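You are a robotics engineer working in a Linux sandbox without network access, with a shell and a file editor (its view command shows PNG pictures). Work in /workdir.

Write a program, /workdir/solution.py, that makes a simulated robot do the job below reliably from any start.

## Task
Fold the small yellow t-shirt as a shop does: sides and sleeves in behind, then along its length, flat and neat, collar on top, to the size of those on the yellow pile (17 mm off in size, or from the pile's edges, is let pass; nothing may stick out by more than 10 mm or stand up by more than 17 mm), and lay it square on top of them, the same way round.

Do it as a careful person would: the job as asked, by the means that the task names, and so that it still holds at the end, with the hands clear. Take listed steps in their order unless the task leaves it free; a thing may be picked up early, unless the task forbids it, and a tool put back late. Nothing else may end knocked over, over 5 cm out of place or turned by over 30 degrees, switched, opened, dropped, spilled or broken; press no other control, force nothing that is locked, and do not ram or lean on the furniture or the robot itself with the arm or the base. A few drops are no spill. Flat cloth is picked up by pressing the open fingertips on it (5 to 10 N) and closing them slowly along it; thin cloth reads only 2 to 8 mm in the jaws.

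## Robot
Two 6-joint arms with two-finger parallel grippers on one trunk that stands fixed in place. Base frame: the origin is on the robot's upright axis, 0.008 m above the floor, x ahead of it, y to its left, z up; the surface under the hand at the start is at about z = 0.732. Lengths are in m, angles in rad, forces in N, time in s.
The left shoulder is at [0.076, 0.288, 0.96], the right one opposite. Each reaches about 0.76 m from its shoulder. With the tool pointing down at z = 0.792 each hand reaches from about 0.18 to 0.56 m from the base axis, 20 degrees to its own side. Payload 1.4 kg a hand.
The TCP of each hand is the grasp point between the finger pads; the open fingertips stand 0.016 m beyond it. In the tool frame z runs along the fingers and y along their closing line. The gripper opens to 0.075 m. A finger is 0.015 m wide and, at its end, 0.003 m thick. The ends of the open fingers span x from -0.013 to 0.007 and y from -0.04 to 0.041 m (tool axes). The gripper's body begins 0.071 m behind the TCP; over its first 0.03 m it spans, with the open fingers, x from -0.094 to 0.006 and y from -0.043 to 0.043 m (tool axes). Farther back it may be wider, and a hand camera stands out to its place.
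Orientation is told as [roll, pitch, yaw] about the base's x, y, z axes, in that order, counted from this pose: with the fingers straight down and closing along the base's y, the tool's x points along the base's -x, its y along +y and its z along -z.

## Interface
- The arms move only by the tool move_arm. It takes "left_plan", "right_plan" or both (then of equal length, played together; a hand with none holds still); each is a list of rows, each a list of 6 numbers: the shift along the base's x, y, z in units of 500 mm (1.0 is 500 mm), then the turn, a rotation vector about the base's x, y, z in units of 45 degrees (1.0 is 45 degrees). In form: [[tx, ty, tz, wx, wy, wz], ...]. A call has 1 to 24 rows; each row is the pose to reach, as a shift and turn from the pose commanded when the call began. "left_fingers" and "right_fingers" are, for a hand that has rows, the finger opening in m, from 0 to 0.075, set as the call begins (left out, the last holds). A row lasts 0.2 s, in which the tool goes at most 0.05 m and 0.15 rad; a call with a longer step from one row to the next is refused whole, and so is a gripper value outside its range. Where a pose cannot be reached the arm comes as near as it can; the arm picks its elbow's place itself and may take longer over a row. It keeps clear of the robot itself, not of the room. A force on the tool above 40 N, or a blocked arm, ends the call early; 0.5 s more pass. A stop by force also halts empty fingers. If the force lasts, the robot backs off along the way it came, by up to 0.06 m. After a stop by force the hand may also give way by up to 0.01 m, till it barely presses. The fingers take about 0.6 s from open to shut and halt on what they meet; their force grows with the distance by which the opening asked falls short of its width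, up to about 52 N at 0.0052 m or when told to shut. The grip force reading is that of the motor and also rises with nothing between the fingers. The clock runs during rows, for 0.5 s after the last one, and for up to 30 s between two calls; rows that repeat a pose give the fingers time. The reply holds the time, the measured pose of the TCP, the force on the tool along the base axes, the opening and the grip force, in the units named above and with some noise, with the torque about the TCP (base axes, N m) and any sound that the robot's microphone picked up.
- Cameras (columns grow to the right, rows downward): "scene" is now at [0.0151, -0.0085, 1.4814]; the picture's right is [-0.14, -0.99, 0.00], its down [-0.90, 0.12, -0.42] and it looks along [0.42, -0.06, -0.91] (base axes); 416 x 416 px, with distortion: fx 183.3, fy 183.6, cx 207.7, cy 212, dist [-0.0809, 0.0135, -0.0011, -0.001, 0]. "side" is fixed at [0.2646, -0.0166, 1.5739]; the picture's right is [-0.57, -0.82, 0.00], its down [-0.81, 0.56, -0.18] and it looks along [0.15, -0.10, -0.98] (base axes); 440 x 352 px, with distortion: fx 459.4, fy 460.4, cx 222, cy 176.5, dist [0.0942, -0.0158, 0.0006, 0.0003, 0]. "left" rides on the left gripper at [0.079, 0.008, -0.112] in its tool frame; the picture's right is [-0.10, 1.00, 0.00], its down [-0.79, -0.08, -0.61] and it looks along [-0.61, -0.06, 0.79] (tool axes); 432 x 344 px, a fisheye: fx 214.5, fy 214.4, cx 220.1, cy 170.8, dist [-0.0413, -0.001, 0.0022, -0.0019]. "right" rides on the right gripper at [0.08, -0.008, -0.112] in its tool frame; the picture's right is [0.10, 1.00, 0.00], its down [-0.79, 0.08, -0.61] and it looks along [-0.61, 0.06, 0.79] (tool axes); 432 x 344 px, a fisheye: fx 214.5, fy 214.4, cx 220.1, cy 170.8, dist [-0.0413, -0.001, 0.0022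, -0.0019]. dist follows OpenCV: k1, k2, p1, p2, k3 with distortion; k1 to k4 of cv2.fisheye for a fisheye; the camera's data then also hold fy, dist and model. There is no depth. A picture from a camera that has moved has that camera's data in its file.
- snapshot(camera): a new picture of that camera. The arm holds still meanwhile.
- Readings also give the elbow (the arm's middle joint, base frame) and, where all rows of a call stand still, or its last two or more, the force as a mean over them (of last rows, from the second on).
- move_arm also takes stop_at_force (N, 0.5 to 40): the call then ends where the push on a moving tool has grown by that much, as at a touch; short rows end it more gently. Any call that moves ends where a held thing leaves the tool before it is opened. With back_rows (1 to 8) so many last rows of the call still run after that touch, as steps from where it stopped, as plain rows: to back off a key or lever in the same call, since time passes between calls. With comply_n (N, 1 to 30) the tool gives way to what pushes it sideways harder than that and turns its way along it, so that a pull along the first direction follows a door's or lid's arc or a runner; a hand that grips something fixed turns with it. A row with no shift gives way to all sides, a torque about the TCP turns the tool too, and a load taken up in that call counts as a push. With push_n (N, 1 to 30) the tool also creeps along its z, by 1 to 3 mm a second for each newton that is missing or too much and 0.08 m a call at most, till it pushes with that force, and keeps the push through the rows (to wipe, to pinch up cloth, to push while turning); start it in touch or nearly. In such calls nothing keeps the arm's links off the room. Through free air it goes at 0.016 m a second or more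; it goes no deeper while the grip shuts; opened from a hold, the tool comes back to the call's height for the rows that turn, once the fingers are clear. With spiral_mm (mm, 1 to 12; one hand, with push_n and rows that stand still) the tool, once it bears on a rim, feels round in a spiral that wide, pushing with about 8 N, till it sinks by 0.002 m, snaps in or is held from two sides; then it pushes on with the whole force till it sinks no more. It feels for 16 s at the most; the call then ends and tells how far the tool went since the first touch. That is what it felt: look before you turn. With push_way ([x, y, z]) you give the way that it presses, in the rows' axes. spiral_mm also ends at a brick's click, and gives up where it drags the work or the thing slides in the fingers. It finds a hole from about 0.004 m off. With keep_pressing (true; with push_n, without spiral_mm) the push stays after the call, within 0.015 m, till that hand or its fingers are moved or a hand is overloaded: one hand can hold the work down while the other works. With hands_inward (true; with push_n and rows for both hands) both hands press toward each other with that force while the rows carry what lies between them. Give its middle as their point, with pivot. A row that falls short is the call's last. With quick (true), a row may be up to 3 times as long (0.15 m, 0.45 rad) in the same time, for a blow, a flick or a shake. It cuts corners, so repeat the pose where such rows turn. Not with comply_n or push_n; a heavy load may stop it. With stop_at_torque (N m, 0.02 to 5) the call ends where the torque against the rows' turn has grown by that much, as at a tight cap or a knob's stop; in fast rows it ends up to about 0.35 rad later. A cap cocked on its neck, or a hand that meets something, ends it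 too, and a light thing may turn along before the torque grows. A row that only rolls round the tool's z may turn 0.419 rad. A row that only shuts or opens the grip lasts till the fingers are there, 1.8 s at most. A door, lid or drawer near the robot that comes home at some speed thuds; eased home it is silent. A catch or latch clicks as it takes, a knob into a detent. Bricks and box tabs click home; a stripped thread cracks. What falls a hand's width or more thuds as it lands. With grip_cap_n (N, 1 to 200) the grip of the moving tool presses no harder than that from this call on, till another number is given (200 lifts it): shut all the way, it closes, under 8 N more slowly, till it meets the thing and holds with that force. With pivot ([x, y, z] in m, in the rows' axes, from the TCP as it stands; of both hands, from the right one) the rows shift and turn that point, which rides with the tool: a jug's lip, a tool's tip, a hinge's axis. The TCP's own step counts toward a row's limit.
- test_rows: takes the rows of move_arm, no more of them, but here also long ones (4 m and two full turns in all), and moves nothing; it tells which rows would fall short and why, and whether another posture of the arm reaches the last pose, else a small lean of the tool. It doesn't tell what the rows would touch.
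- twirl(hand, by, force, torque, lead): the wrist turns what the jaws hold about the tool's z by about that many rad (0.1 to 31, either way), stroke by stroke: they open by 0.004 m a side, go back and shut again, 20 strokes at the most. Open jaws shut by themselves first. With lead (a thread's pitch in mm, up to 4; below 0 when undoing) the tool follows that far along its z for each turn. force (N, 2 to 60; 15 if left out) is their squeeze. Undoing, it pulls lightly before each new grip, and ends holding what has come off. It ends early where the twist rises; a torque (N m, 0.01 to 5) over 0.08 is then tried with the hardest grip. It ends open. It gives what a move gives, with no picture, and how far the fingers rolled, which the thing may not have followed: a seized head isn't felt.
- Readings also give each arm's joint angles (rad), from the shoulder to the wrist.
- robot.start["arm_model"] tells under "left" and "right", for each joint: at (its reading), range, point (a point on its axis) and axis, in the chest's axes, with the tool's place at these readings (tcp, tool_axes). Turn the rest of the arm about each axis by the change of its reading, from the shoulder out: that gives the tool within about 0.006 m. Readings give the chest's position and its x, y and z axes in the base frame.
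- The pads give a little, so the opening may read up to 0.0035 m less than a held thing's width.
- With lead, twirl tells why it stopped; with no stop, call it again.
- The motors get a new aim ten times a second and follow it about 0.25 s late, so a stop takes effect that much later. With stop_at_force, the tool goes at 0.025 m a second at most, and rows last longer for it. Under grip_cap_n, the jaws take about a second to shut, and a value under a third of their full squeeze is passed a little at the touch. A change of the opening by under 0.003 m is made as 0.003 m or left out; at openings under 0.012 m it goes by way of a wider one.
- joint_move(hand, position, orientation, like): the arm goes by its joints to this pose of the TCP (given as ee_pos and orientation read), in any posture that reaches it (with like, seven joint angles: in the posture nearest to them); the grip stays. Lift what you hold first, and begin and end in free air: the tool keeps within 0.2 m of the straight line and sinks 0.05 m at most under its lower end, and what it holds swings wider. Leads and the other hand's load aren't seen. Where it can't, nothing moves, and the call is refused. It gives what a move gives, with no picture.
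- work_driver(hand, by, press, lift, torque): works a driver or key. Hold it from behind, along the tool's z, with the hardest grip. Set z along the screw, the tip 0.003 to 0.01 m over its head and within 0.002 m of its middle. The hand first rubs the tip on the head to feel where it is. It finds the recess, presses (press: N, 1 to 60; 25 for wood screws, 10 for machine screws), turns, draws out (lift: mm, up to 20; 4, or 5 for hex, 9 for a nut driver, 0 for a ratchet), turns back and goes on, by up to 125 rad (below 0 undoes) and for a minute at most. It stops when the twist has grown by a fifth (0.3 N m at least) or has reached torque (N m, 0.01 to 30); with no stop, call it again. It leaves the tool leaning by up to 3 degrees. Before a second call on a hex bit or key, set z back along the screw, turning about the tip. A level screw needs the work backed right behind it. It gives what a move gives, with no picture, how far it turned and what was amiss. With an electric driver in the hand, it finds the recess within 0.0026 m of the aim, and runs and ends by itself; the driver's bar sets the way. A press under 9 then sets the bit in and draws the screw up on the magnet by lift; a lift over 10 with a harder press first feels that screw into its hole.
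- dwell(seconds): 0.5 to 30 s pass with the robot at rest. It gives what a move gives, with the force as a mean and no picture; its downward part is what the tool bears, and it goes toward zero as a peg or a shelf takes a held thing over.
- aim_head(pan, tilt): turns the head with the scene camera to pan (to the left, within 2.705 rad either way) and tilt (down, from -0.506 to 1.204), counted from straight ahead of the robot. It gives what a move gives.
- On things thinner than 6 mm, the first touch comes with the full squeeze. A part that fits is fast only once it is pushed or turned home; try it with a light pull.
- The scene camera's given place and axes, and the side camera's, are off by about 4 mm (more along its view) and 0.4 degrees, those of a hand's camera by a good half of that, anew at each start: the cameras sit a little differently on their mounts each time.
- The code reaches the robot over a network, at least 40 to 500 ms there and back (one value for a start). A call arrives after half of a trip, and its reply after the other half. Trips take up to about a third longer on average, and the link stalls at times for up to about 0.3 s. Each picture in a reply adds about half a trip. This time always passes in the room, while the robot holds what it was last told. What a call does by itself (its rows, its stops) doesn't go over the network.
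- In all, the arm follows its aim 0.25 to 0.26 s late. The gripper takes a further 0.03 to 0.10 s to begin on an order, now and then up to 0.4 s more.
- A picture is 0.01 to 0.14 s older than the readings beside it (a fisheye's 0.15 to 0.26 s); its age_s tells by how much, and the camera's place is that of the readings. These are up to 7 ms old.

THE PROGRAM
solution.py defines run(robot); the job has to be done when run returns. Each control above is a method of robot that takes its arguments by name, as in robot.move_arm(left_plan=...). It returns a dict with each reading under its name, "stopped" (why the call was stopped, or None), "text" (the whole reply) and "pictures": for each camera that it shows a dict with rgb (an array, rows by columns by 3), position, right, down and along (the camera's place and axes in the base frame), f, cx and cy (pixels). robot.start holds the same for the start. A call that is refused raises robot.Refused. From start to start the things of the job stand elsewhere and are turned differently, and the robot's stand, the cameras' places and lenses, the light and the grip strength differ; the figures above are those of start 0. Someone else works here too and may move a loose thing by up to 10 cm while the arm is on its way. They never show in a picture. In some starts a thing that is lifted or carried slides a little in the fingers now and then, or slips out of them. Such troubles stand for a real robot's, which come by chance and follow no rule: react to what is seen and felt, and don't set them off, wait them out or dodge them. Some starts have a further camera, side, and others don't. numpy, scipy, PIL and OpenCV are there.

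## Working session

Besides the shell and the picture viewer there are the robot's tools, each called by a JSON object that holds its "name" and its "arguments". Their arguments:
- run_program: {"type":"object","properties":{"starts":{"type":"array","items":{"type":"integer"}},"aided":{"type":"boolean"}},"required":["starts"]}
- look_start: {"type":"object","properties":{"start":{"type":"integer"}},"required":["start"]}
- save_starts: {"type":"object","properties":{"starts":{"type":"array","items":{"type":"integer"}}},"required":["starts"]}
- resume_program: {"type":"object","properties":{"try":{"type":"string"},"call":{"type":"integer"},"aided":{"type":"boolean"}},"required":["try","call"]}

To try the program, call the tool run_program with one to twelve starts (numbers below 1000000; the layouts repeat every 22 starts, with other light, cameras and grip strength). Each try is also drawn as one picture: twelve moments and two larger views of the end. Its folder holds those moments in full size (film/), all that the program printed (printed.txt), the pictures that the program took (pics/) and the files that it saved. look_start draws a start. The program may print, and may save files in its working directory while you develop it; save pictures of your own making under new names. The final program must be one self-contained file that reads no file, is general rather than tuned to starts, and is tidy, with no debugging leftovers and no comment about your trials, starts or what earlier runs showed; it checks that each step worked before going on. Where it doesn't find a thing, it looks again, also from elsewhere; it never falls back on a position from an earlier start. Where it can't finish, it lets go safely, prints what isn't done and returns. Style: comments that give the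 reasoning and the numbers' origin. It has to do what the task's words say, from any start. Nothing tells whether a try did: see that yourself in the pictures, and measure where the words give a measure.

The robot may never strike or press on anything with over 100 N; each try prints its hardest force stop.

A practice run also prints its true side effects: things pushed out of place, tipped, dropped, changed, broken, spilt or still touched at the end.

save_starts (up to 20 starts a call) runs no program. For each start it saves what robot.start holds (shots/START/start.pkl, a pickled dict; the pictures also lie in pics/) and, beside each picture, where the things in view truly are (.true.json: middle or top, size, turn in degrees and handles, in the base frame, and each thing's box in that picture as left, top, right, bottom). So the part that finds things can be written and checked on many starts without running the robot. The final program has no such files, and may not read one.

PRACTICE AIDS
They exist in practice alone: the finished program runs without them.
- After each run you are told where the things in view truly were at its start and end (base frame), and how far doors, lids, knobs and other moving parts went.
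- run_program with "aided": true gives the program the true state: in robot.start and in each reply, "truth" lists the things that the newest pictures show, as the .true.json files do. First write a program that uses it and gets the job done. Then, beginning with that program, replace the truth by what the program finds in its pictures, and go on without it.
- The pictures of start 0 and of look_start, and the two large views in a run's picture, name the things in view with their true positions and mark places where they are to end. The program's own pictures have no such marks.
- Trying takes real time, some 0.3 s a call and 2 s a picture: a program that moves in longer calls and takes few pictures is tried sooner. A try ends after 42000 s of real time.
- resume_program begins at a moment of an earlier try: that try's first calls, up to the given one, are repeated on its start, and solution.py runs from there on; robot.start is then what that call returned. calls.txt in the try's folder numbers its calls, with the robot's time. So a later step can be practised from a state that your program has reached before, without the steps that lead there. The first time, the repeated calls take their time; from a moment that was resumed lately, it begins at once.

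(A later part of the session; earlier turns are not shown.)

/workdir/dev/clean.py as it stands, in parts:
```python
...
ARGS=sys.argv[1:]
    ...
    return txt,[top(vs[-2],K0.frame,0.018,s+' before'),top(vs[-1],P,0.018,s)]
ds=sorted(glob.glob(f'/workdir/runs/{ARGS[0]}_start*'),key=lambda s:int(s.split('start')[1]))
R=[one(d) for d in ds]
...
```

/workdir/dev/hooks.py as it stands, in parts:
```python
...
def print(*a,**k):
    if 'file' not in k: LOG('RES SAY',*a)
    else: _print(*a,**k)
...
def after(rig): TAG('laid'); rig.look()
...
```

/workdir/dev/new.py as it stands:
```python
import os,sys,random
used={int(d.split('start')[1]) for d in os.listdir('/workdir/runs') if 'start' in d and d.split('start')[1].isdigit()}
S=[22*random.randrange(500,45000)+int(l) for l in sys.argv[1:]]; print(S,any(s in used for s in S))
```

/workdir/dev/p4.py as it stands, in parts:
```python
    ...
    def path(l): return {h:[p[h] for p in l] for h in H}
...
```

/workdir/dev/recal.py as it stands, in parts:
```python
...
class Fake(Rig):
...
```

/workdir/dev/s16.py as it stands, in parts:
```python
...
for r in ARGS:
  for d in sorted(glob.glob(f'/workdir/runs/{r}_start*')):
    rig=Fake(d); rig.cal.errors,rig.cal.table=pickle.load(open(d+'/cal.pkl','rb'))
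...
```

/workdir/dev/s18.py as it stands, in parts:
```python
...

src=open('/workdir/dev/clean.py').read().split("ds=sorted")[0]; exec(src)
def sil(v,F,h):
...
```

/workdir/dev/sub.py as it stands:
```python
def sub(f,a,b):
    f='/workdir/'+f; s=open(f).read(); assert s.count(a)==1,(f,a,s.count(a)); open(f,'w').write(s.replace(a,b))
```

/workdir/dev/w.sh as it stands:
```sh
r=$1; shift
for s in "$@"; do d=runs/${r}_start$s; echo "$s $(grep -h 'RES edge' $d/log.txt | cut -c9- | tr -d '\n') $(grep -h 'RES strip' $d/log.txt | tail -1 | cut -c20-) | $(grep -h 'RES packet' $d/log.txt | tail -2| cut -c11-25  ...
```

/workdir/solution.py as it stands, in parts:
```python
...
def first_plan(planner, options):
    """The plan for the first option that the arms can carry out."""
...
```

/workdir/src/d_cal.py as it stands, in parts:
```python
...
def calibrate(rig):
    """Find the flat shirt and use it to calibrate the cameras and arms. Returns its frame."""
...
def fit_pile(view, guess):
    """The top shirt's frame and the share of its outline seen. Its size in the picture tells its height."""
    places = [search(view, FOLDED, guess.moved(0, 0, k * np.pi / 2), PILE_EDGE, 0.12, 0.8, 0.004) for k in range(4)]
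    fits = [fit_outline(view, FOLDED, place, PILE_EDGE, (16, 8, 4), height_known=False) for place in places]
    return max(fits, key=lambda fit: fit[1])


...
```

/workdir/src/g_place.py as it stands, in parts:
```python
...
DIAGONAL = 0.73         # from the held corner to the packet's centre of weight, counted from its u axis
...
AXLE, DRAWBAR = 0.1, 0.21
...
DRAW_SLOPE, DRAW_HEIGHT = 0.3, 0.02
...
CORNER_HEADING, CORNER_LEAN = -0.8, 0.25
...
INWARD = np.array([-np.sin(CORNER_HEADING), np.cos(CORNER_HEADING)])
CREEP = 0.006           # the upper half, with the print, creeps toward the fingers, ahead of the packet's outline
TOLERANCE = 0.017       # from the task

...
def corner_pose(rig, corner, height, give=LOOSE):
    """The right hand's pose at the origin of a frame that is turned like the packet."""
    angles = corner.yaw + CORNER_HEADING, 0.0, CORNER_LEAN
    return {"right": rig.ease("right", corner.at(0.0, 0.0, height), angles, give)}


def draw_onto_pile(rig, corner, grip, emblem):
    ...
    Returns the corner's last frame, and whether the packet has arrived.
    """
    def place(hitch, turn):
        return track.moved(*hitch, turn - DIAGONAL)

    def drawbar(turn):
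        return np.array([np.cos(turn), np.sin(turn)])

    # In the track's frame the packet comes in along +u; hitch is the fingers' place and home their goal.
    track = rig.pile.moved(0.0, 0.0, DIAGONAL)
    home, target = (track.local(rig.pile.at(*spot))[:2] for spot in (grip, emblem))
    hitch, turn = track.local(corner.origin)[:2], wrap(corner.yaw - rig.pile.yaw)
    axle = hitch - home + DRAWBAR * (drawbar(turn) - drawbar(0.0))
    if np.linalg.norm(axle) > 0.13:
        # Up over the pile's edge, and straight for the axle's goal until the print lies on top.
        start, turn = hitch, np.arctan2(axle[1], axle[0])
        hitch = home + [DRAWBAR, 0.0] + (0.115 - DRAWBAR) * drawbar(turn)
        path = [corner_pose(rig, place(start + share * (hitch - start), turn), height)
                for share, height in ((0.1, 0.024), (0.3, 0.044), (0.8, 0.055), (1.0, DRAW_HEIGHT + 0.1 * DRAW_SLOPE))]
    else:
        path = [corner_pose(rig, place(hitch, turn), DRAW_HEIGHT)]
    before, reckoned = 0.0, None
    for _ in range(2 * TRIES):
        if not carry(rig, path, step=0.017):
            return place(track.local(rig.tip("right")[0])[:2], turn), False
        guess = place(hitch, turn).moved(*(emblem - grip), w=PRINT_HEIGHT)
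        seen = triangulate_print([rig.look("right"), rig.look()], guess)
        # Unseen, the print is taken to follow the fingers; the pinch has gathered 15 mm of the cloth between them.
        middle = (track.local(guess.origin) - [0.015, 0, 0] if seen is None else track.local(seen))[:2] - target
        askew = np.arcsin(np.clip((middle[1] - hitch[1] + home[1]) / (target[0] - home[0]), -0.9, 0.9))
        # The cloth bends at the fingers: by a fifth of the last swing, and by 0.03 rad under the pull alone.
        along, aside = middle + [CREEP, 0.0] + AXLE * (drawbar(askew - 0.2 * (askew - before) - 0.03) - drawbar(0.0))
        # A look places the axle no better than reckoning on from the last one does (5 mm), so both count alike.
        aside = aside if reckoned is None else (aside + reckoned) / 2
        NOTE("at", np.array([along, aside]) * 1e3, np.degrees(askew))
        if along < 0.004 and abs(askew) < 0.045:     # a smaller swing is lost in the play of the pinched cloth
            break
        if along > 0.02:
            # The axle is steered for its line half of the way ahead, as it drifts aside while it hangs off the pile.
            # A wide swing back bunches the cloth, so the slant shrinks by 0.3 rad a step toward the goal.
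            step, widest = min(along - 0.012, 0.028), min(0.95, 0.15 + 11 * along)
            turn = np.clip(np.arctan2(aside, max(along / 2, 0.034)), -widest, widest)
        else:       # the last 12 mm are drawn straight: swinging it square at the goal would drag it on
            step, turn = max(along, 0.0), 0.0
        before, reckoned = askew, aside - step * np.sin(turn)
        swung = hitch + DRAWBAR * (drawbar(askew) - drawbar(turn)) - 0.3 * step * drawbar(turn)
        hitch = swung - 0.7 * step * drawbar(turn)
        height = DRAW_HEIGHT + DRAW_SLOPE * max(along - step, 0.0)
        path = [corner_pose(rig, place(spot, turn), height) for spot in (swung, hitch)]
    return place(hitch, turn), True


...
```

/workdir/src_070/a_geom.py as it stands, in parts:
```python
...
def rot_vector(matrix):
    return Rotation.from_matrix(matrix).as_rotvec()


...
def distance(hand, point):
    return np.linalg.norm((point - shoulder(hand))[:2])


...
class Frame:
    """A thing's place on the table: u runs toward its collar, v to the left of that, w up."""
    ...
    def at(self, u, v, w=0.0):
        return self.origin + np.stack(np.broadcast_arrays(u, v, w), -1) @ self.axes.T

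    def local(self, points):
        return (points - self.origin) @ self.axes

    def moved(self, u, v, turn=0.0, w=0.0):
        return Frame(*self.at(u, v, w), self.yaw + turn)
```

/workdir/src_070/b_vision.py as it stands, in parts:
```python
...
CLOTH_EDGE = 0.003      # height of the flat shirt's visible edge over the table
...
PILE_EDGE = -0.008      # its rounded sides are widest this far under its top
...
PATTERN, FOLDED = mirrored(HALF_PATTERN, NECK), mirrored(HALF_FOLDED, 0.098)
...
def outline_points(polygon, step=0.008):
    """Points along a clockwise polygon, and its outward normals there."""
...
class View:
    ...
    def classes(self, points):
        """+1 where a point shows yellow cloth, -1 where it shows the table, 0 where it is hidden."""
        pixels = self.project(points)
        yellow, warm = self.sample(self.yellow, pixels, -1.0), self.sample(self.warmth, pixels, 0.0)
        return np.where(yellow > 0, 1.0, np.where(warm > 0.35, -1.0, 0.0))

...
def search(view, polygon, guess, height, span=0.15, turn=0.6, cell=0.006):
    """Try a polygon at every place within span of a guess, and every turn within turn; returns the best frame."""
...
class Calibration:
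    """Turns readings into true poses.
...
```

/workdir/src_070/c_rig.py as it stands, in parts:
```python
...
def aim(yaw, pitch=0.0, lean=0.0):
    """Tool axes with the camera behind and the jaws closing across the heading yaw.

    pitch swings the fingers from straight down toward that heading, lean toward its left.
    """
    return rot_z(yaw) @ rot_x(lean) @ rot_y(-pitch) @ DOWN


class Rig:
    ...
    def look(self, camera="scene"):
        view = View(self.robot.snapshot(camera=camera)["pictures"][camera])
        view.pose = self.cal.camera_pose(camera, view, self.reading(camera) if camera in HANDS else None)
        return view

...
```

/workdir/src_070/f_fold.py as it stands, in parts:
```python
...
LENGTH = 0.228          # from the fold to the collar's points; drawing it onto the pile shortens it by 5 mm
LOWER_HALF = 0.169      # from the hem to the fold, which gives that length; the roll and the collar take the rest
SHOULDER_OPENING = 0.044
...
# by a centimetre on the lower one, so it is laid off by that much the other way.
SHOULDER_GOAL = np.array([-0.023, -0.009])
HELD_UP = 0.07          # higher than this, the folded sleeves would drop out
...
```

View /tmp/a.png

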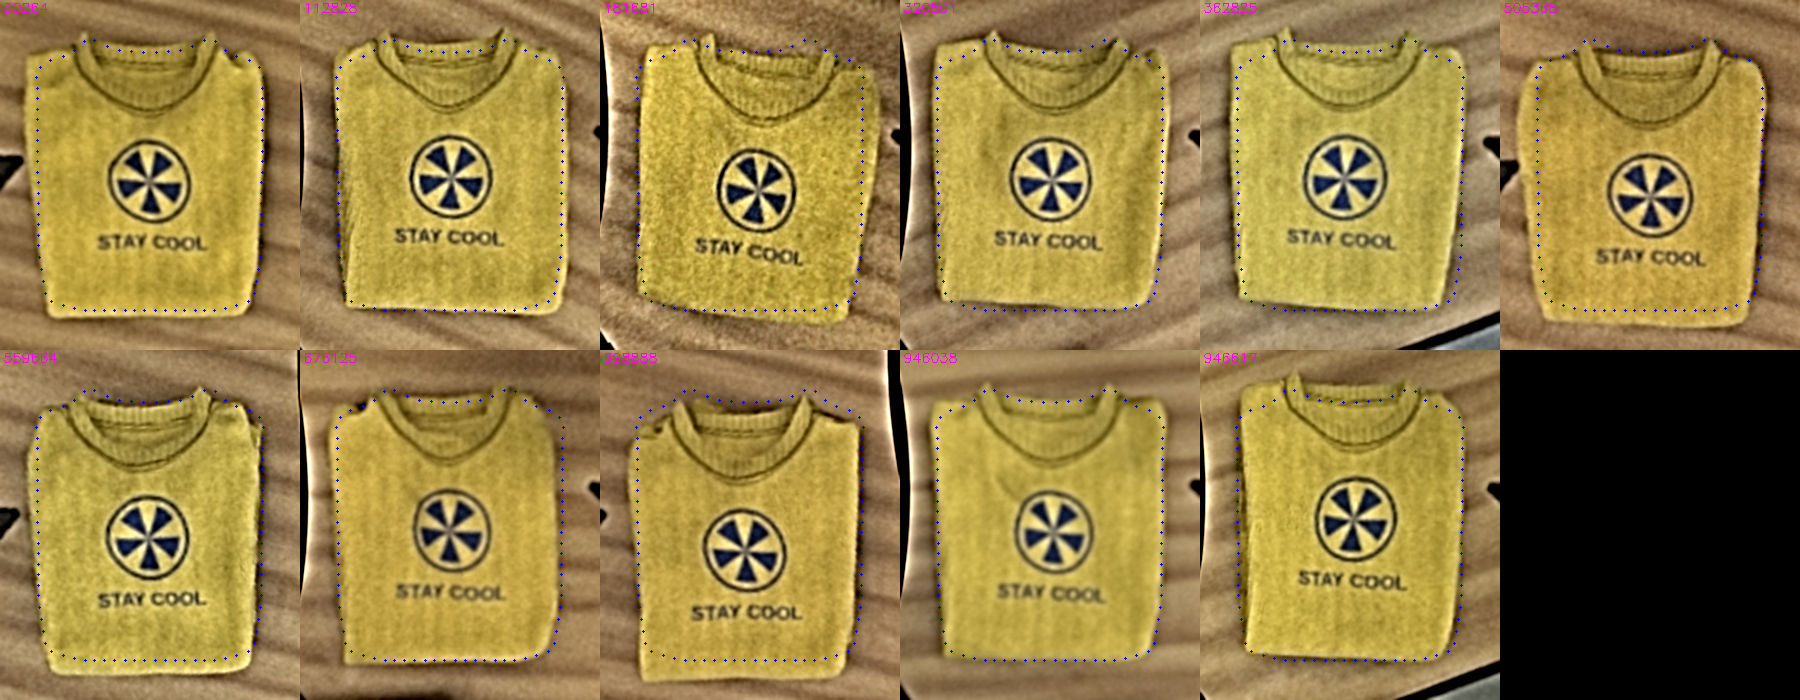

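View /tmp/b.png

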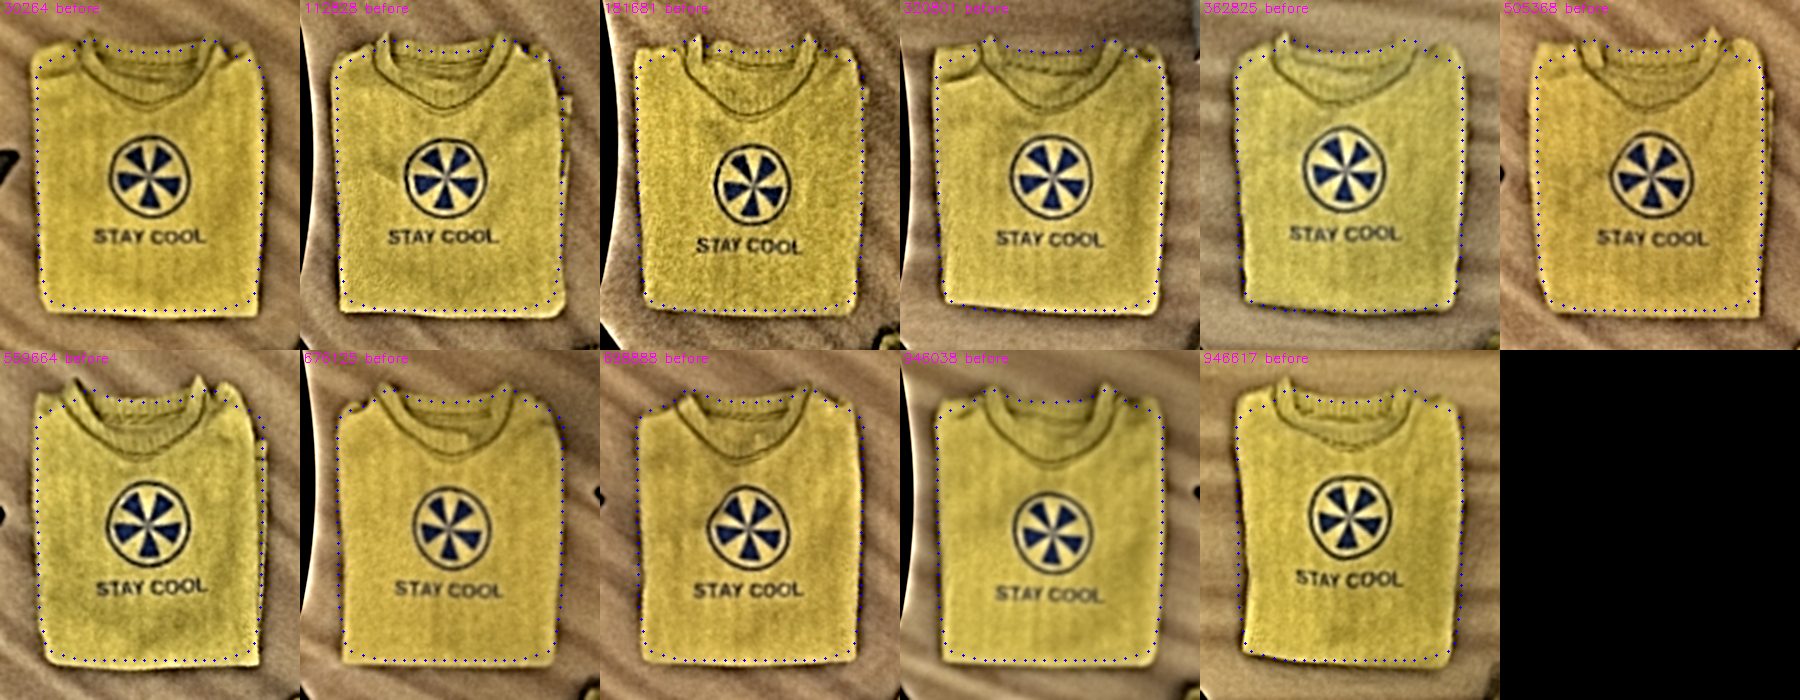

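```bash
cd /workdir && cp /tmp/steer.pkl state/steer_070.pkl && cat > /tmp/t.py <<'E'
import sys
sys.argv=['x']
exec(open('/workdir/dev/steer.py').read())
O=pickle.load(open('/workdir/state/steer_069.pkl','rb'))+pickle.load(open('/workdir/state/steer_070.pkl','rb'))
T=[]
for o in O:
    P=o['P']; Tr=P.moved(0,0,DIAGONAL); K=Tr.moved(o['start'][0]/1e3,o['start'][1]/1e3,np.radians(o['start'][2])-DIAGONAL)
    r=o['rows']; c=r[-1]
    T.append((int(o['name'].split('start')[1])%22,distance('right',K.at(*o['grip']))*1e3,distance('right',P.at(*o['grip']))*1e3,c[4],c[1],c[5],c[5]-c[1],c[7]-o['yaw0'],o['fin'][2]-o['yaw0'],o['yaw0'],*o['fin'][3:]))
T=np.array(T); np.set_printoptions(suppress=True,linewidth=200)
print('L n  reach0 reach1 | along hitch emb sk  dyaw(last) dyaw(end) y0 | out along aside yaw')
for L in sorted(set(T[:,0]),key=lambda L:T[T[:,0]==L,1].mean()): m=T[:,0]==L; print(int(L),m.sum(),T[m,1:].mean(0).round(1))
ok=np.isfinite(T).all(1); print(ok.sum(),np.corrcoef(T[ok].T)[-3:].round(2))
for cols in ([6],[7],[6,7],[6,7,9],[6,9],[8]):
    X=np.c_[np.ones(ok.sum()),T[ok][:,cols]]; b=np.linalg.lstsq(X,T[ok,-1],rcond=None)[0]; print(cols,b.round(2),(T[ok,-1]-X@b).std().round(2),T[ok,-1].std().round(2))
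E
python3 /tmp/t.py
```

```text
L n  reach0 reach1 | along hitch emb sk  dyaw(last) dyaw(end) y0 | out along aside yaw
11 2 [336.6 271.3  -4.4  -0.2   0.8   1.   18.7  -0.5  -3.6   2.4   0.7   0.4]
8 2 [391.2 283.2  -5.8   4.6   2.8  -1.8  41.8   0.7  -4.5   0.8   1.   -0.2]
3 2 [400.5 313.5  -2.8  -3.3  -1.3   2.   39.9   3.6  -4.9   4.5  -0.    2.6]
4 3 [407.5 344.4  -6.3  -3.1   0.4   3.5  26.1   2.3  -5.2  -1.5  -2.    0. ]
18 1 [411.6 342.6  -4.4   1.6   0.4  -1.1  30.9   2.8  -4.2   0.7  -0.6   1.3]
21 2 [412.4 268.3  -5.8   4.1   2.7  -1.4  43.4   1.2  -4.1   1.6   3.1   1.1]
7 3 [413.4 360.7  -6.   -1.2   0.5   1.7  25.6   0.8  -4.9  -1.5  -2.2  -1. ]
12 2 [422.4 400.8  -6.   -4.2  -1.7   2.6  13.4   1.2  -2.8  -3.4  -3.5  -0.1]
16 2 [442.4 233.   -4.1  -4.5  -1.1   3.4  21.    1.9  -5.9   3.5  -1.6   0.7]
5 4 [444.6 428.3  -8.6   2.9   1.9  -1.   34.   -0.9  -3.5  -5.5  -1.3  -1.4]
9 3 [463.9 279.5  -3.7  -3.7  -0.8   2.9  43.1   2.8  -4.2   2.1  -1.    0.8]
0 2 [468.  291.7  -4.9  -4.   -1.6   2.4  30.1   1.1  -3.3   2.5  -2.5  -0. ]
19 2 [468.3 252.   -4.4   0.5   0.3  -0.2  76.8  -1.4  -2.6   3.2  -0.3  -1.3]
2 2 [495.6 310.3  -4.1  -0.7   1.3   2.   19.8  -1.2  -0.7  -0.    0.3  -1. ]
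10 2 [504.1 302.   -4.9   3.8   1.5  -2.3  55.9  -0.8  -6.7   0.5  -1.9  -2.2]
15 1 [525.4 339.5  -2.8   3.9  -0.5  -4.4  11.2   3.   -5.7  -1.8   2.   -0.2]
20 1 [546.7 371.2  -3.8   2.1   0.8  -1.3   7.2  -1.6  -4.7   0.7  -2.7  -2.5]
17 2 [554.9 366.2  -5.4   0.7   0.4  -0.3  48.    0.6  -5.    3.6   0.3  -0.9]
13 2 [565.3 338.   -7.3   0.9   1.3   0.4  22.2   0.4  -1.6   1.5  -1.3  -0. ]
14 4 [573.7 476.2  -9.8  10.4  11.2   0.8  41.3   2.6  -3.6  -3.4   5.6   0.8]
6 5 [597.  464.  -10.5  10.6  12.6   2.   41.9   0.3  -1.3  -3.2   7.6  -0.2]
1 10 [601.6 339.2  -6.6   0.7   0.9   0.2  65.3  -1.5  -1.7   1.8   0.   -0.6]
59 [[ 0.05 -0.04 -0.6   0.78 -0.43 -0.53 -0.09  0.2  -0.05  0.    1.   -0.33  0.21]
 [ 0.08  0.39  0.46 -0.58  0.79  0.9   0.02 -0.04  0.11  0.24 -0.33  1.    0.2 ]
 [ 0.07 -0.13 -0.06  0.13 -0.18 -0.02  0.32 -0.03  0.57  0.1   0.21  0.2   1.  ]]
[6] [-0.38  0.19] 1.58 1.67
[7] [-0.17 -0.  ] 1.67 1.67
[6, 7] [-0.51  0.2   0.  ] 1.58 1.67
[6, 7, 9] [-0.39  0.19  0.    0.03] 1.58 1.67
[6, 9] [-0.25  0.19  0.04] 1.58 1.67
[8] [-0.45  0.44] 1.38 1.67
```

```bash
cd /workdir && grep -n "REACH =" src/*.py; grep -n "def ease" -A32 src/c_rig.py; cat > /tmp/t.py <<'E'
import sys
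sys.argv=['x']
exec(open('/workdir/dev/steer.py').read())
O=pickle.load(open('/workdir/state/steer_070.pkl','rb'))
for o in O:
    L=int(o['name'].split('start')[1])%22
    if L not in (6,14,5,1,12): continue
    d='/workdir/runs/'+o['name']; rig=Fake(d); rig.cal.errors,rig.cal.table=pickle.load(open(d+'/cal.pkl','rb')); P=rig.pile=o['P']
    Tr=P.moved(0,0,DIAGONAL); home=Tr.local(P.at(*o['grip']))[:2]; out=[]
    for along,aside,turn in ((0,0,0),(0.012,0.0,0.2),(0.012,-0.01,0.5),(0.045,0,0.3),(0.045,0,0.8),(0.075,0.01,0.6),(0.1,0.02,0.95)):
        h=home+[DRAWBAR+along,aside]-DRAWBAR*np.array([np.cos(turn),np.sin(turn)]); C=Tr.moved(*h,turn-DIAGONAL)
        try:
            tip,ax=corner_pose(rig,C,DRAW_HEIGHT+0.3*along)['right']; w=aim(C.yaw+CORNER_HEADING,0,CORNER_LEAN)
            out.append('%3.0f%s'%(distance('right',tip)*1e3,np.degrees(rot_vector(w.T@ax)).round().astype(int).tolist()))
        except Trouble as e: out.append('%3.0f X'%(distance('right',C.origin)*1e3))
    print(L,*out)
E
python3 /tmp/t.py
```

```text
src/e_hand.py:15:PRESS_REACH, CARRY_REACH, SLIDE_REACH = 0.63, 0.675, 0.73
139:    def ease(self, hand, tip, angles, give, clear=0.015):
140-        """The pose nearest to aim(*angles) that the arm can take; each angle may be off by its give."""
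141-        def axes(x):
142-            return aim(*(angles + x * give))
143-
144-        def room(x):
145-            return self.room(hand, tip, axes(x), clear)
146-
147-        x = np.zeros(3)
148-        if room(x).min() < 0 and distance(hand, tip) < 0.78:
149-            x = minimize(lambda x: x @ x, x, method="SLSQP", bounds=[(-1, 1)] * 3,
150-                         constraints={"type": "ineq", "fun": room}, options={"maxiter": 25}).x
151-        if room(x).min() < -0.005:
152-            raise Trouble(f"the {hand} hand can't reach {tip.round(2)}")
153-        return tip, axes(x)
154-
155-    def swing(self, goals, fingers=None):
156-        """Go through free air to these joint angles, evenly in all joints, so that no limit is met on the way."""
157-        starts = {hand: inverse(hand, *self.asked[hand])[0] for hand in goals}
158-        for count in range(1, 80):
159-            paths = {hand: [forward(hand, q)[1:] for q in np.linspace(starts[hand], goal, count + 1)]
160-                     for hand, goal in goals.items()}
161-            if all(np.linalg.norm(b[0] - a[0]) < 0.045 and np.linalg.norm(rot_vector(b[1] @ a[1].T)) < 0.14
162-                   for path in paths.values() for a, b in zip(path, path[1:])):
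163-                break
164-        stopped = self.play({hand: path[1:] + path[-1:] for hand, path in paths.items()}, fingers)
165-        if stopped:
166-            raise Trouble("an arm was stopped on its way: " + stopped)
167-
168-    def travel(self, goals, fingers=None):
169-        self.swing({hand: inverse(hand, *self.cal.command(hand, *pose))[0] for hand, pose in goals.items()}, fingers)
170-
171-    def park(self, hands=HANDS):
14 475[0, -1, 0] 519[1, -13, 3] 590[7, -31, 5] 546[2, -20, 4] 645 X 605[7, -35, 6] 670 X
12 402[0, 0, 0] 439[0, 0, 0] 505[7, -14, 1] 455[1, -3, 0] 542[14, -21, 1] 500[6, -14, 2] 551[15, -23, 2]
5 425[0, 0, 0] 464[1, -3, 0] 529[9, -18, 2] 479[2, -7, 1] 567[16, -25, 2] 525[8, -18, 2] 576[18, -27, 2]
1 340[0, 0, 0] 374[0, 0, 0] 432[0, 0, 0] 418[0, 0, 0] 512[0, -10, 2] 491[0, -2, 0] 578[0, -26, 6]
6 464[0, 0, 0] 509[0, -12, 3] 581[5, -31, 6] 539[1, -19, 4] 640 X 602[5, -36, 7] 672 X
6 464[0, 0, 0] 508[0, -11, 2] 580[5, -30, 6] 538[1, -18, 4] 640 X 602[5, -35, 7] 671 X
14 476[0, -1, 0] 519[1, -13, 3] 591[7, -31, 5] 546[2, -20, 4] 645 X 606[7, -35, 6] 671 X
1 338[0, 0, 0] 372[0, 0, 0] 429[0, 0, 0] 416[0, 0, 0] 510[0, -9, 2] 489[0, -1, 0] 576[0, -25, 6]
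```

```bash
cd /workdir && cat > dev/s19.py <<'E'
"""margins of the perception thresholds over stored clean tries"""
import sys
exec(open('/workdir/dev/clean.py').read().split("ds=sorted")[0])
so,fo=Calibration.solve,fit_outline
for r in ARGS:
  for d in sorted(glob.glob(f'/workdir/runs/{r}_start*')):
    if os.path.exists(d+'/log.txt'): continue
    R={}
    def solve(s,shots,sh):
        x=so(s,shots,sh); c=[q[0] for q in shots]; R['mis']=x[1]; R['n']=[c.count(k) for k in ('scene','left','right')]; R.setdefault('first',[]).append(c[-1][0]); return x
    def disturbed(before,after,table):
        grid = Frame(0, 0, table, 0).at(np.arange(0.15, 0.85, 0.003)[:, None], np.arange(-0.8, 0.6, 0.003), 0.01)
        same = before.classes(grid) * after.classes(grid)
        changed = np.uint8(same < 0) & cv2.erode(np.uint8(same != 0), np.ones((9, 9)))
        R['dist']=int(cv2.morphologyEx(changed, cv2.MORPH_OPEN, np.ones((4, 4))).sum()); return False
    Calibration.solve=solve
    rig=Fake(d)
    try:
        sh=calibrate(rig); v0=rig.views[0]
        g=search(v0,PATTERN,Frame(0.2,0,0.738,0),CLOTH_EDGE,0.7,np.pi,0.008); a=fo(v0,PATTERN,g,CLOTH_EDGE); b=fo(v0,PATTERN,g,CLOTH_EDGE,height_known=False)
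        v=rig.look(); guess=search(v,FOLDED,Frame(0.4,-0.3,rig.cal.table,0),0.02,0.4,np.pi/2,0.008).moved(0,0,w=0.04)
        w=rig.look('right'); w.warmth[:]=1; P,s=fit_pile(w,guess)
        tab=np.mean(v.classes(P.at(*outline_points(0.8*FOLDED)[0].T,PILE_EDGE))<0)
        cols=[]
        for q in (v0,rig.views[4],rig.views[-4]):
            warm=q.warmth>0.35; wood=warm&(q.yellow<0); red,green,blue=np.moveaxis(np.log(q.rgb+12),-1,0); t=2*green-red-blue
            cols+=[np.median(q.warmth[wood]),np.median(t[wood]),np.median(t[warm&(q.yellow>0)])]
        print(d.split('/')[-1],'%.2f %.2f %.0f'%(a[1],b[1],b[0].origin[2]*1e3),'%.2f'%R['mis'],*R['n'],R['dist'],'%.2f %.0f %.2f'%(s,(P.origin[2]-rig.cal.table)*1e3,tab),*['%.2f'%c for c in cols],''.join(R['first']),flush=True)
    except Exception as e: print('#',d,repr(e),R,flush=True)
E
(OMP_NUM_THREADS=1 python3 dev/s19.py 057 058 059 060 061 062 063 > /tmp/m1.txt 2>&1 & OMP_NUM_THREADS=1 python3 dev/s19.py 064 065 066 067 069 070 > /tmp/m2.txt 2>&1; wait); wc -l /tmp/m?.txt
```

```text
   83 /tmp/m1.txt
   71 /tmp/m2.txt
  154 total
```

```bash
cd /workdir; grep -h '^#' /tmp/m?.txt; python3 - <<'E'
import numpy as np
L=[l.split() for f in ('/tmp/m1.txt','/tmp/m2.txt') for l in open(f) if not l.startswith('#')]
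A=np.array([[float(x) for x in l[1:-1]] for l in L]); N=[l[0] for l in L]
names='share_fixed share_free z_free misfit n_scene n_left n_right disturbed pile_share pile_h pile_table s_warm s_wood s_cloth l_warm l_wood l_cloth r_warm r_wood r_cloth'.split()
for k,n in enumerate(names):
    s=np.sort(A[:,k]); print('%12s'%n,s[:4],np.median(s),s[-4:],N[A[:,k].argmin()],N[A[:,k].argmax()])
import collections; print(collections.Counter(l[-1] for l in L))
E
```

```text
 share_fixed [0.5  0.5  0.55 0.56] 0.92 [0.99 0.99 0.99 0.99] 061_start297008 057_start2202
  share_free [0.76 0.76 0.76 0.76] 0.98 [0.99 0.99 0.99 0.99] 059_start770207 057_start2200
      z_free [720. 722. 723. 724.] 736.0 [752. 752. 753. 753.] 061_start297008 061_start429011
      misfit [0.25 0.25 0.25 0.25] 0.29 [0.38 0.38 0.4  0.41] 061_start33001 069_start448256
     n_scene [3. 3. 3. 3.] 3.0 [3. 3. 3. 3.] 057_start2200 057_start2200
      n_left [6. 8. 8. 8.] 8.0 [8. 8. 8. 8.] 065_start513943 057_start2200
     n_right [7. 7. 7. 7.] 8.0 [8. 8. 8. 8.] 058_start2220 057_start2200
   disturbed [0. 0. 0. 0.] 0.0 [0. 0. 0. 0.] 057_start2200 057_start2200
  pile_share [0.85 0.87 0.87 0.88] 0.96 [0.98 0.98 0.98 0.99] 057_start2206 059_start48400
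      pile_h [41. 42. 42. 42.] 45.0 [47. 47. 48. 48.] 060_start308005 057_start2206
  pile_table [0. 0. 0. 0.] 0.0 [0. 0. 0. 0.] 057_start2200 057_start2200
      s_warm [0.41 0.43 0.43 0.46] 0.58 [0.68 0.69 0.7  0.71] 065_start113235 061_start33001
      s_wood [0.08 0.11 0.13 0.13] 0.17 [0.24 0.24 0.24 0.25] 064_start182411 059_start770207
     s_cloth [0.53 0.56 0.57 0.57] 0.63 [0.7  0.71 0.71 0.72] 064_start182411 063_start475238
      l_warm [0.38 0.4  0.42 0.44] 0.57 [0.71 0.71 0.73 0.75] 065_start513943 060_start220010
      l_wood [0.1  0.11 0.11 0.12] 0.17 [0.22 0.23 0.24 0.25] 064_start319611 059_start770207
     l_cloth [0.56 0.57 0.57 0.58] 0.63 [0.69 0.69 0.7  0.71] 064_start319611 059_start770207
      r_warm [0.42 0.42 0.43 0.46] 0.57 [0.69 0.69 0.72 0.76] 066_start535408 067_start319573
      r_wood [0.11 0.11 0.12 0.12] 0.17 [0.23 0.23 0.24 0.24] 062_start681054 061_start363009
     r_cloth [0.45 0.45 0.47 0.47] 0.56 [0.63 0.64 0.64 0.64] 065_start113235 061_start363009
Counter({'lrr': 154})
```

```bash
cd /workdir && grep -n "warmth" src/*.py; cat > dev/s20.py <<'E'
import sys
sys.argv=['x']
exec(open('/workdir/dev/clean.py').read().split("ds=sorted")[0])
R={'scene':[],'hand':[]}; N={'scene':[],'hand':[]}
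for d in sorted(glob.glob('/workdir/runs/0[5-7]*_start*')):
    if os.path.exists(d+'/log.txt'): continue
    for kind,f in (('scene',d+'/pics/003_scene.png'),('hand',sorted(glob.glob(d+'/pics/*left.png'))[1]),('hand',sorted(glob.glob(d+'/pics/*right.png'))[1]),('hand',sorted(glob.glob(d+'/pics/*right.png'))[4])):
        if not os.path.exists(f): continue
        rgb=np.float32(Image.open(f).convert('RGB')); r,g,b=np.moveaxis(np.log(cv2.GaussianBlur(rgb,(0,0),0.6)+12),-1,0); w=r-b; t=2*g-r-b
        cloth=(t>0.4)&(w>0.35); c8=cv2.morphologyEx(np.uint8(cloth),cv2.MORPH_OPEN,np.ones((5,5)))
        ring=(cv2.dilate(c8,np.ones((25,25)))>0)&(cv2.dilate(c8,np.ones((9,9)))==0)
        wood=np.median(w[ring]); bright=r>np.median(r[ring])-0.5; grey=bright&(w<wood-0.2)&(t<0.3)
        R[kind].append((np.median(w[cloth]),wood,np.percentile(w[ring&(w>wood-0.25)],3),np.median(w[grey]) if grey.sum()>200 else np.nan,np.percentile(w[grey],90) if grey.sum()>200 else np.nan)); N[kind].append(f)
np.set_printoptions(suppress=True,precision=2,linewidth=200)
for k in R:
    A=np.array(R[k]); print(k,'cloth wood wood3% grey grey90'); print(np.nanpercentile(A,[0,1,5,50,95,99,100],axis=0))
    for j in (1,2,4):
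        ok=np.isfinite(A[:,j]); p=np.polyfit(A[ok,0],A[ok,j],1); e=A[ok,j]-np.polyval(p,A[ok,0]); print(j,p,'res sd %.3f min %.2f max %.2f'%(e.std(),e.min(),e.max()))
    print([N[k][i][14:] for i in np.argsort(A[:,1])[[0,1,2,-2,-1]]])
E
python3 dev/s20.py
```

```text
src/b_vision.py:49:        self.warmth = red - blue                # cloth and wood; not the grey robot or room
src/b_vision.py:52:        self.warmth[red < np.median(red[self.warmth > 0.35]) - 0.5] = 0.0
src/b_vision.py:53:        warm = tint[self.warmth > 0.35]
src/b_vision.py:86:        yellow, warm = self.sample(self.yellow, pixels, -1.0), self.sample(self.warmth, pixels, 0.0)
src/b_vision.py:102:        good = np.isfinite(cost.min(1)) & (self.sample(self.warmth, found + 3 * across, 0.0) > 0.35)
src/d_cal.py:98:    view.warmth[:] = 1.0        # nothing hides the cloth from here: all that isn't yellow lies beyond its edge
scene cloth wood wood3% grey grey90
[[ 0.72  0.41  0.3  -0.06 -0.03]
 [ 0.74  0.43  0.33 -0.05 -0.02]
 [ 0.79  0.46  0.37 -0.02  0.01]
 [ 0.88  0.55  0.49  0.07  0.1 ]
 [ 0.99  0.65  0.57  0.17  0.2 ]
 [ 1.01  0.68  0.62  0.18  0.21]
 [ 1.02  0.69  0.64  0.19  0.22]]
1 [ 0.95 -0.28] res sd 0.011 min -0.02 max 0.03
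2 [ 0.93 -0.33] res sd 0.033 min -0.09 max 0.04
4 [ 0.9  -0.69] res sd 0.012 min -0.02 max 0.03
['059_start418115/pics/003_scene.png', '067_start741507/pics/003_scene.png', '069_start299686/pics/003_scene.png', '070_start30264/pics/003_scene.png', '069_start864829/pics/003_scene.png']
hand cloth wood wood3% grey grey90
[[ 0.68  0.31  0.1  -0.12 -0.05]
 [ 0.73  0.37  0.16 -0.06 -0.03]
 [ 0.77  0.41  0.2  -0.01  0.04]
 [ 0.88  0.54  0.37  0.09  0.14]
 [ 0.98  0.64  0.52  0.19  0.24]
 [ 1.02  0.69  0.57  0.24  0.31]
 [ 1.09  0.73  0.64  0.28  0.37]]
1 [ 0.92 -0.27] res sd 0.035 min -0.23 max 0.13
2 [ 0.93 -0.44] res sd 0.083 min -0.27 max 0.21
4 [ 0.89 -0.65] res sd 0.032 min -0.06 max 0.13
['067_start122439/pics/040_right.png', '061_start363009/pics/041_right.png', '057_start2209/pics/041_right.png', '060_start220010/pics/012_left.png', '067_start319573/pics/033_right.png']
```

```bash
cd /workdir && grep -n "^TRIES" src/*.py && python3 - <<'E'
exec(open('dev/sub.py').read())
sub('src/b_vision.py',"""        self.warmth = red - blue                # cloth and wood; not the grey robot or room
        tint = 2 * green - red - blue           # cloth about 0.63, wood about 0.15
""","""        self.warmth = red - blue                # cloth about 0.88, wood 0.55, the grey robot and room 0.1
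        tint = 2 * green - red - blue           # cloth about 0.63, wood about 0.15
        cloth = self.warmth[(self.warmth > 0.35) & (tint > 0.4)]
        if len(cloth) > 300:                    # the cloth's known colour tells the camera's cast
            self.warmth -= np.median(cloth) - 0.88
""")
s=open('src/g_place.py').read()
a=s.index("        if along < 0.004 and abs(askew) < 0.045:"); b=s.index("    return place(hitch, turn), True")
s=s[:a]+"""        if along > 0.02:
            # The axle is steered for its line half of the way ahead, as it drifts aside while it hangs off the pile.
            # A wide swing back bunches the cloth, so the slant shrinks by 0.3 rad a step toward the goal.
            step, widest = min(along - 0.012, 0.028), min(0.95, 0.15 + 11 * along)
            turn = np.clip(np.arctan2(aside + lead, max(along / 2, 0.034)), -widest, widest)
        elif turn == 0.0 and along < 0.006 and abs(askew) < 0.06:
            break
        else:
            turn = 0.0 if turn in (LAST_SLANT, 0.0) else LAST_SLANT
            step = max(along - SWING_DRAG * (abs(askew - turn) + turn), 0.0)
        turn, hitch, path = first_plan(stride, turn * np.array([1.0, 0.8, 0.6, 0.3]))     # as wide as the arm reaches
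        before, reckoned = askew, aside - step * np.sin(turn)
"""+s[b:]
open('src/g_place.py','w').write(s)
sub('src/g_place.py',"""    # In the track's frame the packet comes in along +u;""","""    def stride(turn):
        swung = hitch + DRAWBAR * (drawbar(askew) - drawbar(turn)) - 0.3 * step * drawbar(turn)
        end, height = swung - 0.7 * step * drawbar(turn), DRAW_HEIGHT + DRAW_SLOPE * max(along - step, 0.0)
        return turn, end, [corner_pose(rig, place(spot, turn), height) for spot in (swung, end)]

    # In the track's frame the packet comes in along +u;""")
sub('src/g_place.py',"""    before, reckoned = 0.0, None
""","""    # Far out the hand has to tilt for reach, and the packet then runs wide of its line by about a centimetre.
    lead = np.interp(distance("right", rig.pile.at(*grip)), (0.43, 0.46), (0.0, 0.01))
    before, reckoned = 0.0, None
""")
sub('src/g_place.py',"CREEP = 0.006 ","CREEP = 0.007 ")
sub('src/g_place.py',"""TOLERANCE = 0.017 ""","""LAST_SLANT = 0.08       # the pinched cloth has play, so the packet is always swung square from this side
SWING_DRAG = 0.035      # a swing also drags the packet on, by this much for each radian
TOLERANCE = 0.017 """)
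sub('src/f_fold.py',"LOWER_HALF = 0.169 ","LOWER_HALF = 0.168 ")
sub('src/f_fold.py',"[-0.023, -0.009]","[-0.026, -0.009]")
E
dev/final.sh; sed -n '/^def draw_onto_pile/,/^def lay_on_pile/p' solution.py
sed -i 's/^    rig=Fake(d)$/    rig=Fake(d)/' dev/s19.py; cp /tmp/m1.txt /tmp/n1.txt; cp /tmp/m2.txt /tmp/n2.txt; head -5 dev/ld.py
```

```text
src/e_hand.py:7:TRIES = 6
 1525 10527 79329 solution.py
def draw_onto_pile(rig, corner, grip, emblem):
    """Draw the held packet home, steering by its print. grip and emblem are places (u, v) on the packet.

    Returns the corner's last frame, and whether the packet has arrived.
    """
    def place(hitch, turn):
        return track.moved(*hitch, turn - DIAGONAL)

    def drawbar(turn):
        return np.array([np.cos(turn), np.sin(turn)])

    def stride(turn):
        swung = hitch + DRAWBAR * (drawbar(askew) - drawbar(turn)) - 0.3 * step * drawbar(turn)
        end, height = swung - 0.7 * step * drawbar(turn), DRAW_HEIGHT + DRAW_SLOPE * max(along - step, 0.0)
        return turn, end, [corner_pose(rig, place(spot, turn), height) for spot in (swung, end)]

    # In the track's frame the packet comes in along +u; hitch is the fingers' place and home their goal.
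    track = rig.pile.moved(0.0, 0.0, DIAGONAL)
    home, target = (track.local(rig.pile.at(*spot))[:2] for spot in (grip, emblem))
    hitch, turn = track.local(corner.origin)[:2], wrap(corner.yaw - rig.pile.yaw)
    axle = hitch - home + DRAWBAR * (drawbar(turn) - drawbar(0.0))
    if np.linalg.norm(axle) > 0.13:
        # Up over the pile's edge, and straight for the axle's goal until the print lies on top.
        start, turn = hitch, np.arctan2(axle[1], axle[0])
        hitch = home + [DRAWBAR, 0.0] + (0.115 - DRAWBAR) * drawbar(turn)
        path = [corner_pose(rig, place(start + share * (hitch - start), turn), height)
                for share, height in ((0.1, 0.024), (0.3, 0.044), (0.8, 0.055), (1.0, DRAW_HEIGHT + 0.1 * DRAW_SLOPE))]
    else:
        path = [corner_pose(rig, place(hitch, turn), DRAW_HEIGHT)]
    # Far out the hand has to tilt for reach, and the packet then runs wide of its line by about a centimetre.
    lead = np.interp(distance("right", rig.pile.at(*grip)), (0.43, 0.46), (0.0, 0.01))
    before, reckoned = 0.0, None
    for _ in range(2 * TRIES):
        if not carry(rig, path, step=0.017):
            return place(track.local(rig.tip("right")[0])[:2], turn), False
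        guess = place(hitch, turn).moved(*(emblem - grip), w=PRINT_HEIGHT)
        seen = triangulate_print([rig.look("right"), rig.look()], guess)
        # Unseen, the print is taken to follow the fingers; the pinch has gathered 15 mm of the cloth between them.
        middle = (track.local(guess.origin) - [0.015, 0, 0] if seen is None else track.local(seen))[:2] - target
        askew = np.arcsin(np.clip((middle[1] - hitch[1] + home[1]) / (target[0] - home[0]), -0.9, 0.9))
        # The cloth bends at the fingers: by a fifth of the last swing, and by 0.03 rad under the pull alone.
        along, aside = middle + [CREEP, 0.0] + AXLE * (drawbar(askew - 0.2 * (askew - before) - 0.03) - drawbar(0.0))
        # A look places the axle no better than reckoning on from the last one does (5 mm), so both count alike.
        aside = aside if reckoned is None else (aside + reckoned) / 2
        if along > 0.02:
            # The axle is steered for its line half of the way ahead, as it drifts aside while it hangs off the pile.
            # A wide swing back bunches the cloth, so the slant shrinks by 0.3 rad a step toward the goal.
            step, widest = min(along - 0.012, 0.028), min(0.95, 0.15 + 11 * along)
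            turn = np.clip(np.arctan2(aside + lead, max(along / 2, 0.034)), -widest, widest)
        elif turn == 0.0 and along < 0.006 and abs(askew) < 0.06:
            break
        else:
            turn = 0.0 if turn in (LAST_SLANT, 0.0) else LAST_SLANT
            step = max(along - SWING_DRAG * (abs(askew - turn) + turn), 0.0)
        turn, hitch, path = first_plan(stride, turn * np.array([1.0, 0.8, 0.6, 0.3]))     # as wide as the arm reaches
        before, reckoned = askew, aside - step * np.sin(turn)
    return place(hitch, turn), True


def lay_on_pile(rig, frame):
import sys,pickle,os,glob
from PIL import Image,ImageDraw
for f in sorted(glob.glob('/workdir/src/[a-y]_*.py')): exec(open(f).read())
np.set_printoptions(suppress=True,linewidth=200)
def ld(pat,k=-1):
```

```bash
cd /workdir && (OMP_NUM_THREADS=1 python3 dev/s19.py 057 058 059 060 061 062 063 > /tmp/m1.txt 2>&1 & OMP_NUM_THREADS=1 python3 dev/s19.py 064 065 066 067 069 070 > /tmp/m2.txt 2>&1; wait); grep -h '^#' /tmp/m?.txt; python3 - <<'E'
import numpy as np
L=[l.split() for f in ('/tmp/m1.txt','/tmp/m2.txt') for l in open(f) if not l.startswith('#')]
A=np.array([[float(x) for x in l[1:-1]] for l in L]); N=[l[0] for l in L]; print(len(L))
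names='share_fixed share_free z_free misfit n_scene n_left n_right disturbed pile_share pile_h pile_table s_warm s_wood s_cloth l_warm l_wood l_cloth r_warm r_wood r_cloth'.split()
for k,n in enumerate(names):
    if 'wood' in n or 'cloth' in n: continue
    s=np.sort(A[:,k]); print('%12s'%n,s[:4],np.median(s),s[-4:])
E
python3 dev/new.py 6 14 1 5 6 14 3 21 2 16 20
```

```text
154
 share_fixed [0.5  0.5  0.55 0.56] 0.925 [0.99 0.99 0.99 0.99]
  share_free [0.76 0.76 0.76 0.76] 0.98 [0.99 0.99 0.99 0.99]
      z_free [720. 722. 723. 724.] 736.0 [752. 752. 753. 753.]
      misfit [0.25 0.25 0.25 0.25] 0.29 [0.38 0.38 0.4  0.41]
     n_scene [3. 3. 3. 3.] 3.0 [3. 3. 3. 3.]
      n_left [8. 8. 8. 8.] 8.0 [8. 8. 8. 8.]
     n_right [7. 7. 7. 7.] 8.0 [8. 8. 8. 8.]
   disturbed [0. 0. 0. 0.] 0.0 [0. 0. 0. 0.]
  pile_share [0.85 0.87 0.87 0.88] 0.96 [0.98 0.98 0.98 0.99]
      pile_h [41. 42. 42. 42.] 45.0 [47. 47. 48. 48.]
  pile_table [0. 0. 0. 0.] 0.0 [0. 0. 0. 0.]
      s_warm [0.55 0.55 0.55 0.55] 0.57 [0.61 0.63 0.63 0.68]
      l_warm [0.55 0.55 0.55 0.55] 0.56 [0.62 0.65 0.65 0.66]
      r_warm [0.6 0.6 0.6 0.6] 0.64 [0.74 0.77 0.81 0.83]
[422428, 743658, 349713, 285851, 863660, 138086, 187289, 858241, 532490, 67248, 565376] False
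```

```bash
cd /workdir && cp solution.py solution_071.py && cp -r src src_071
```

```text
(no output)
```

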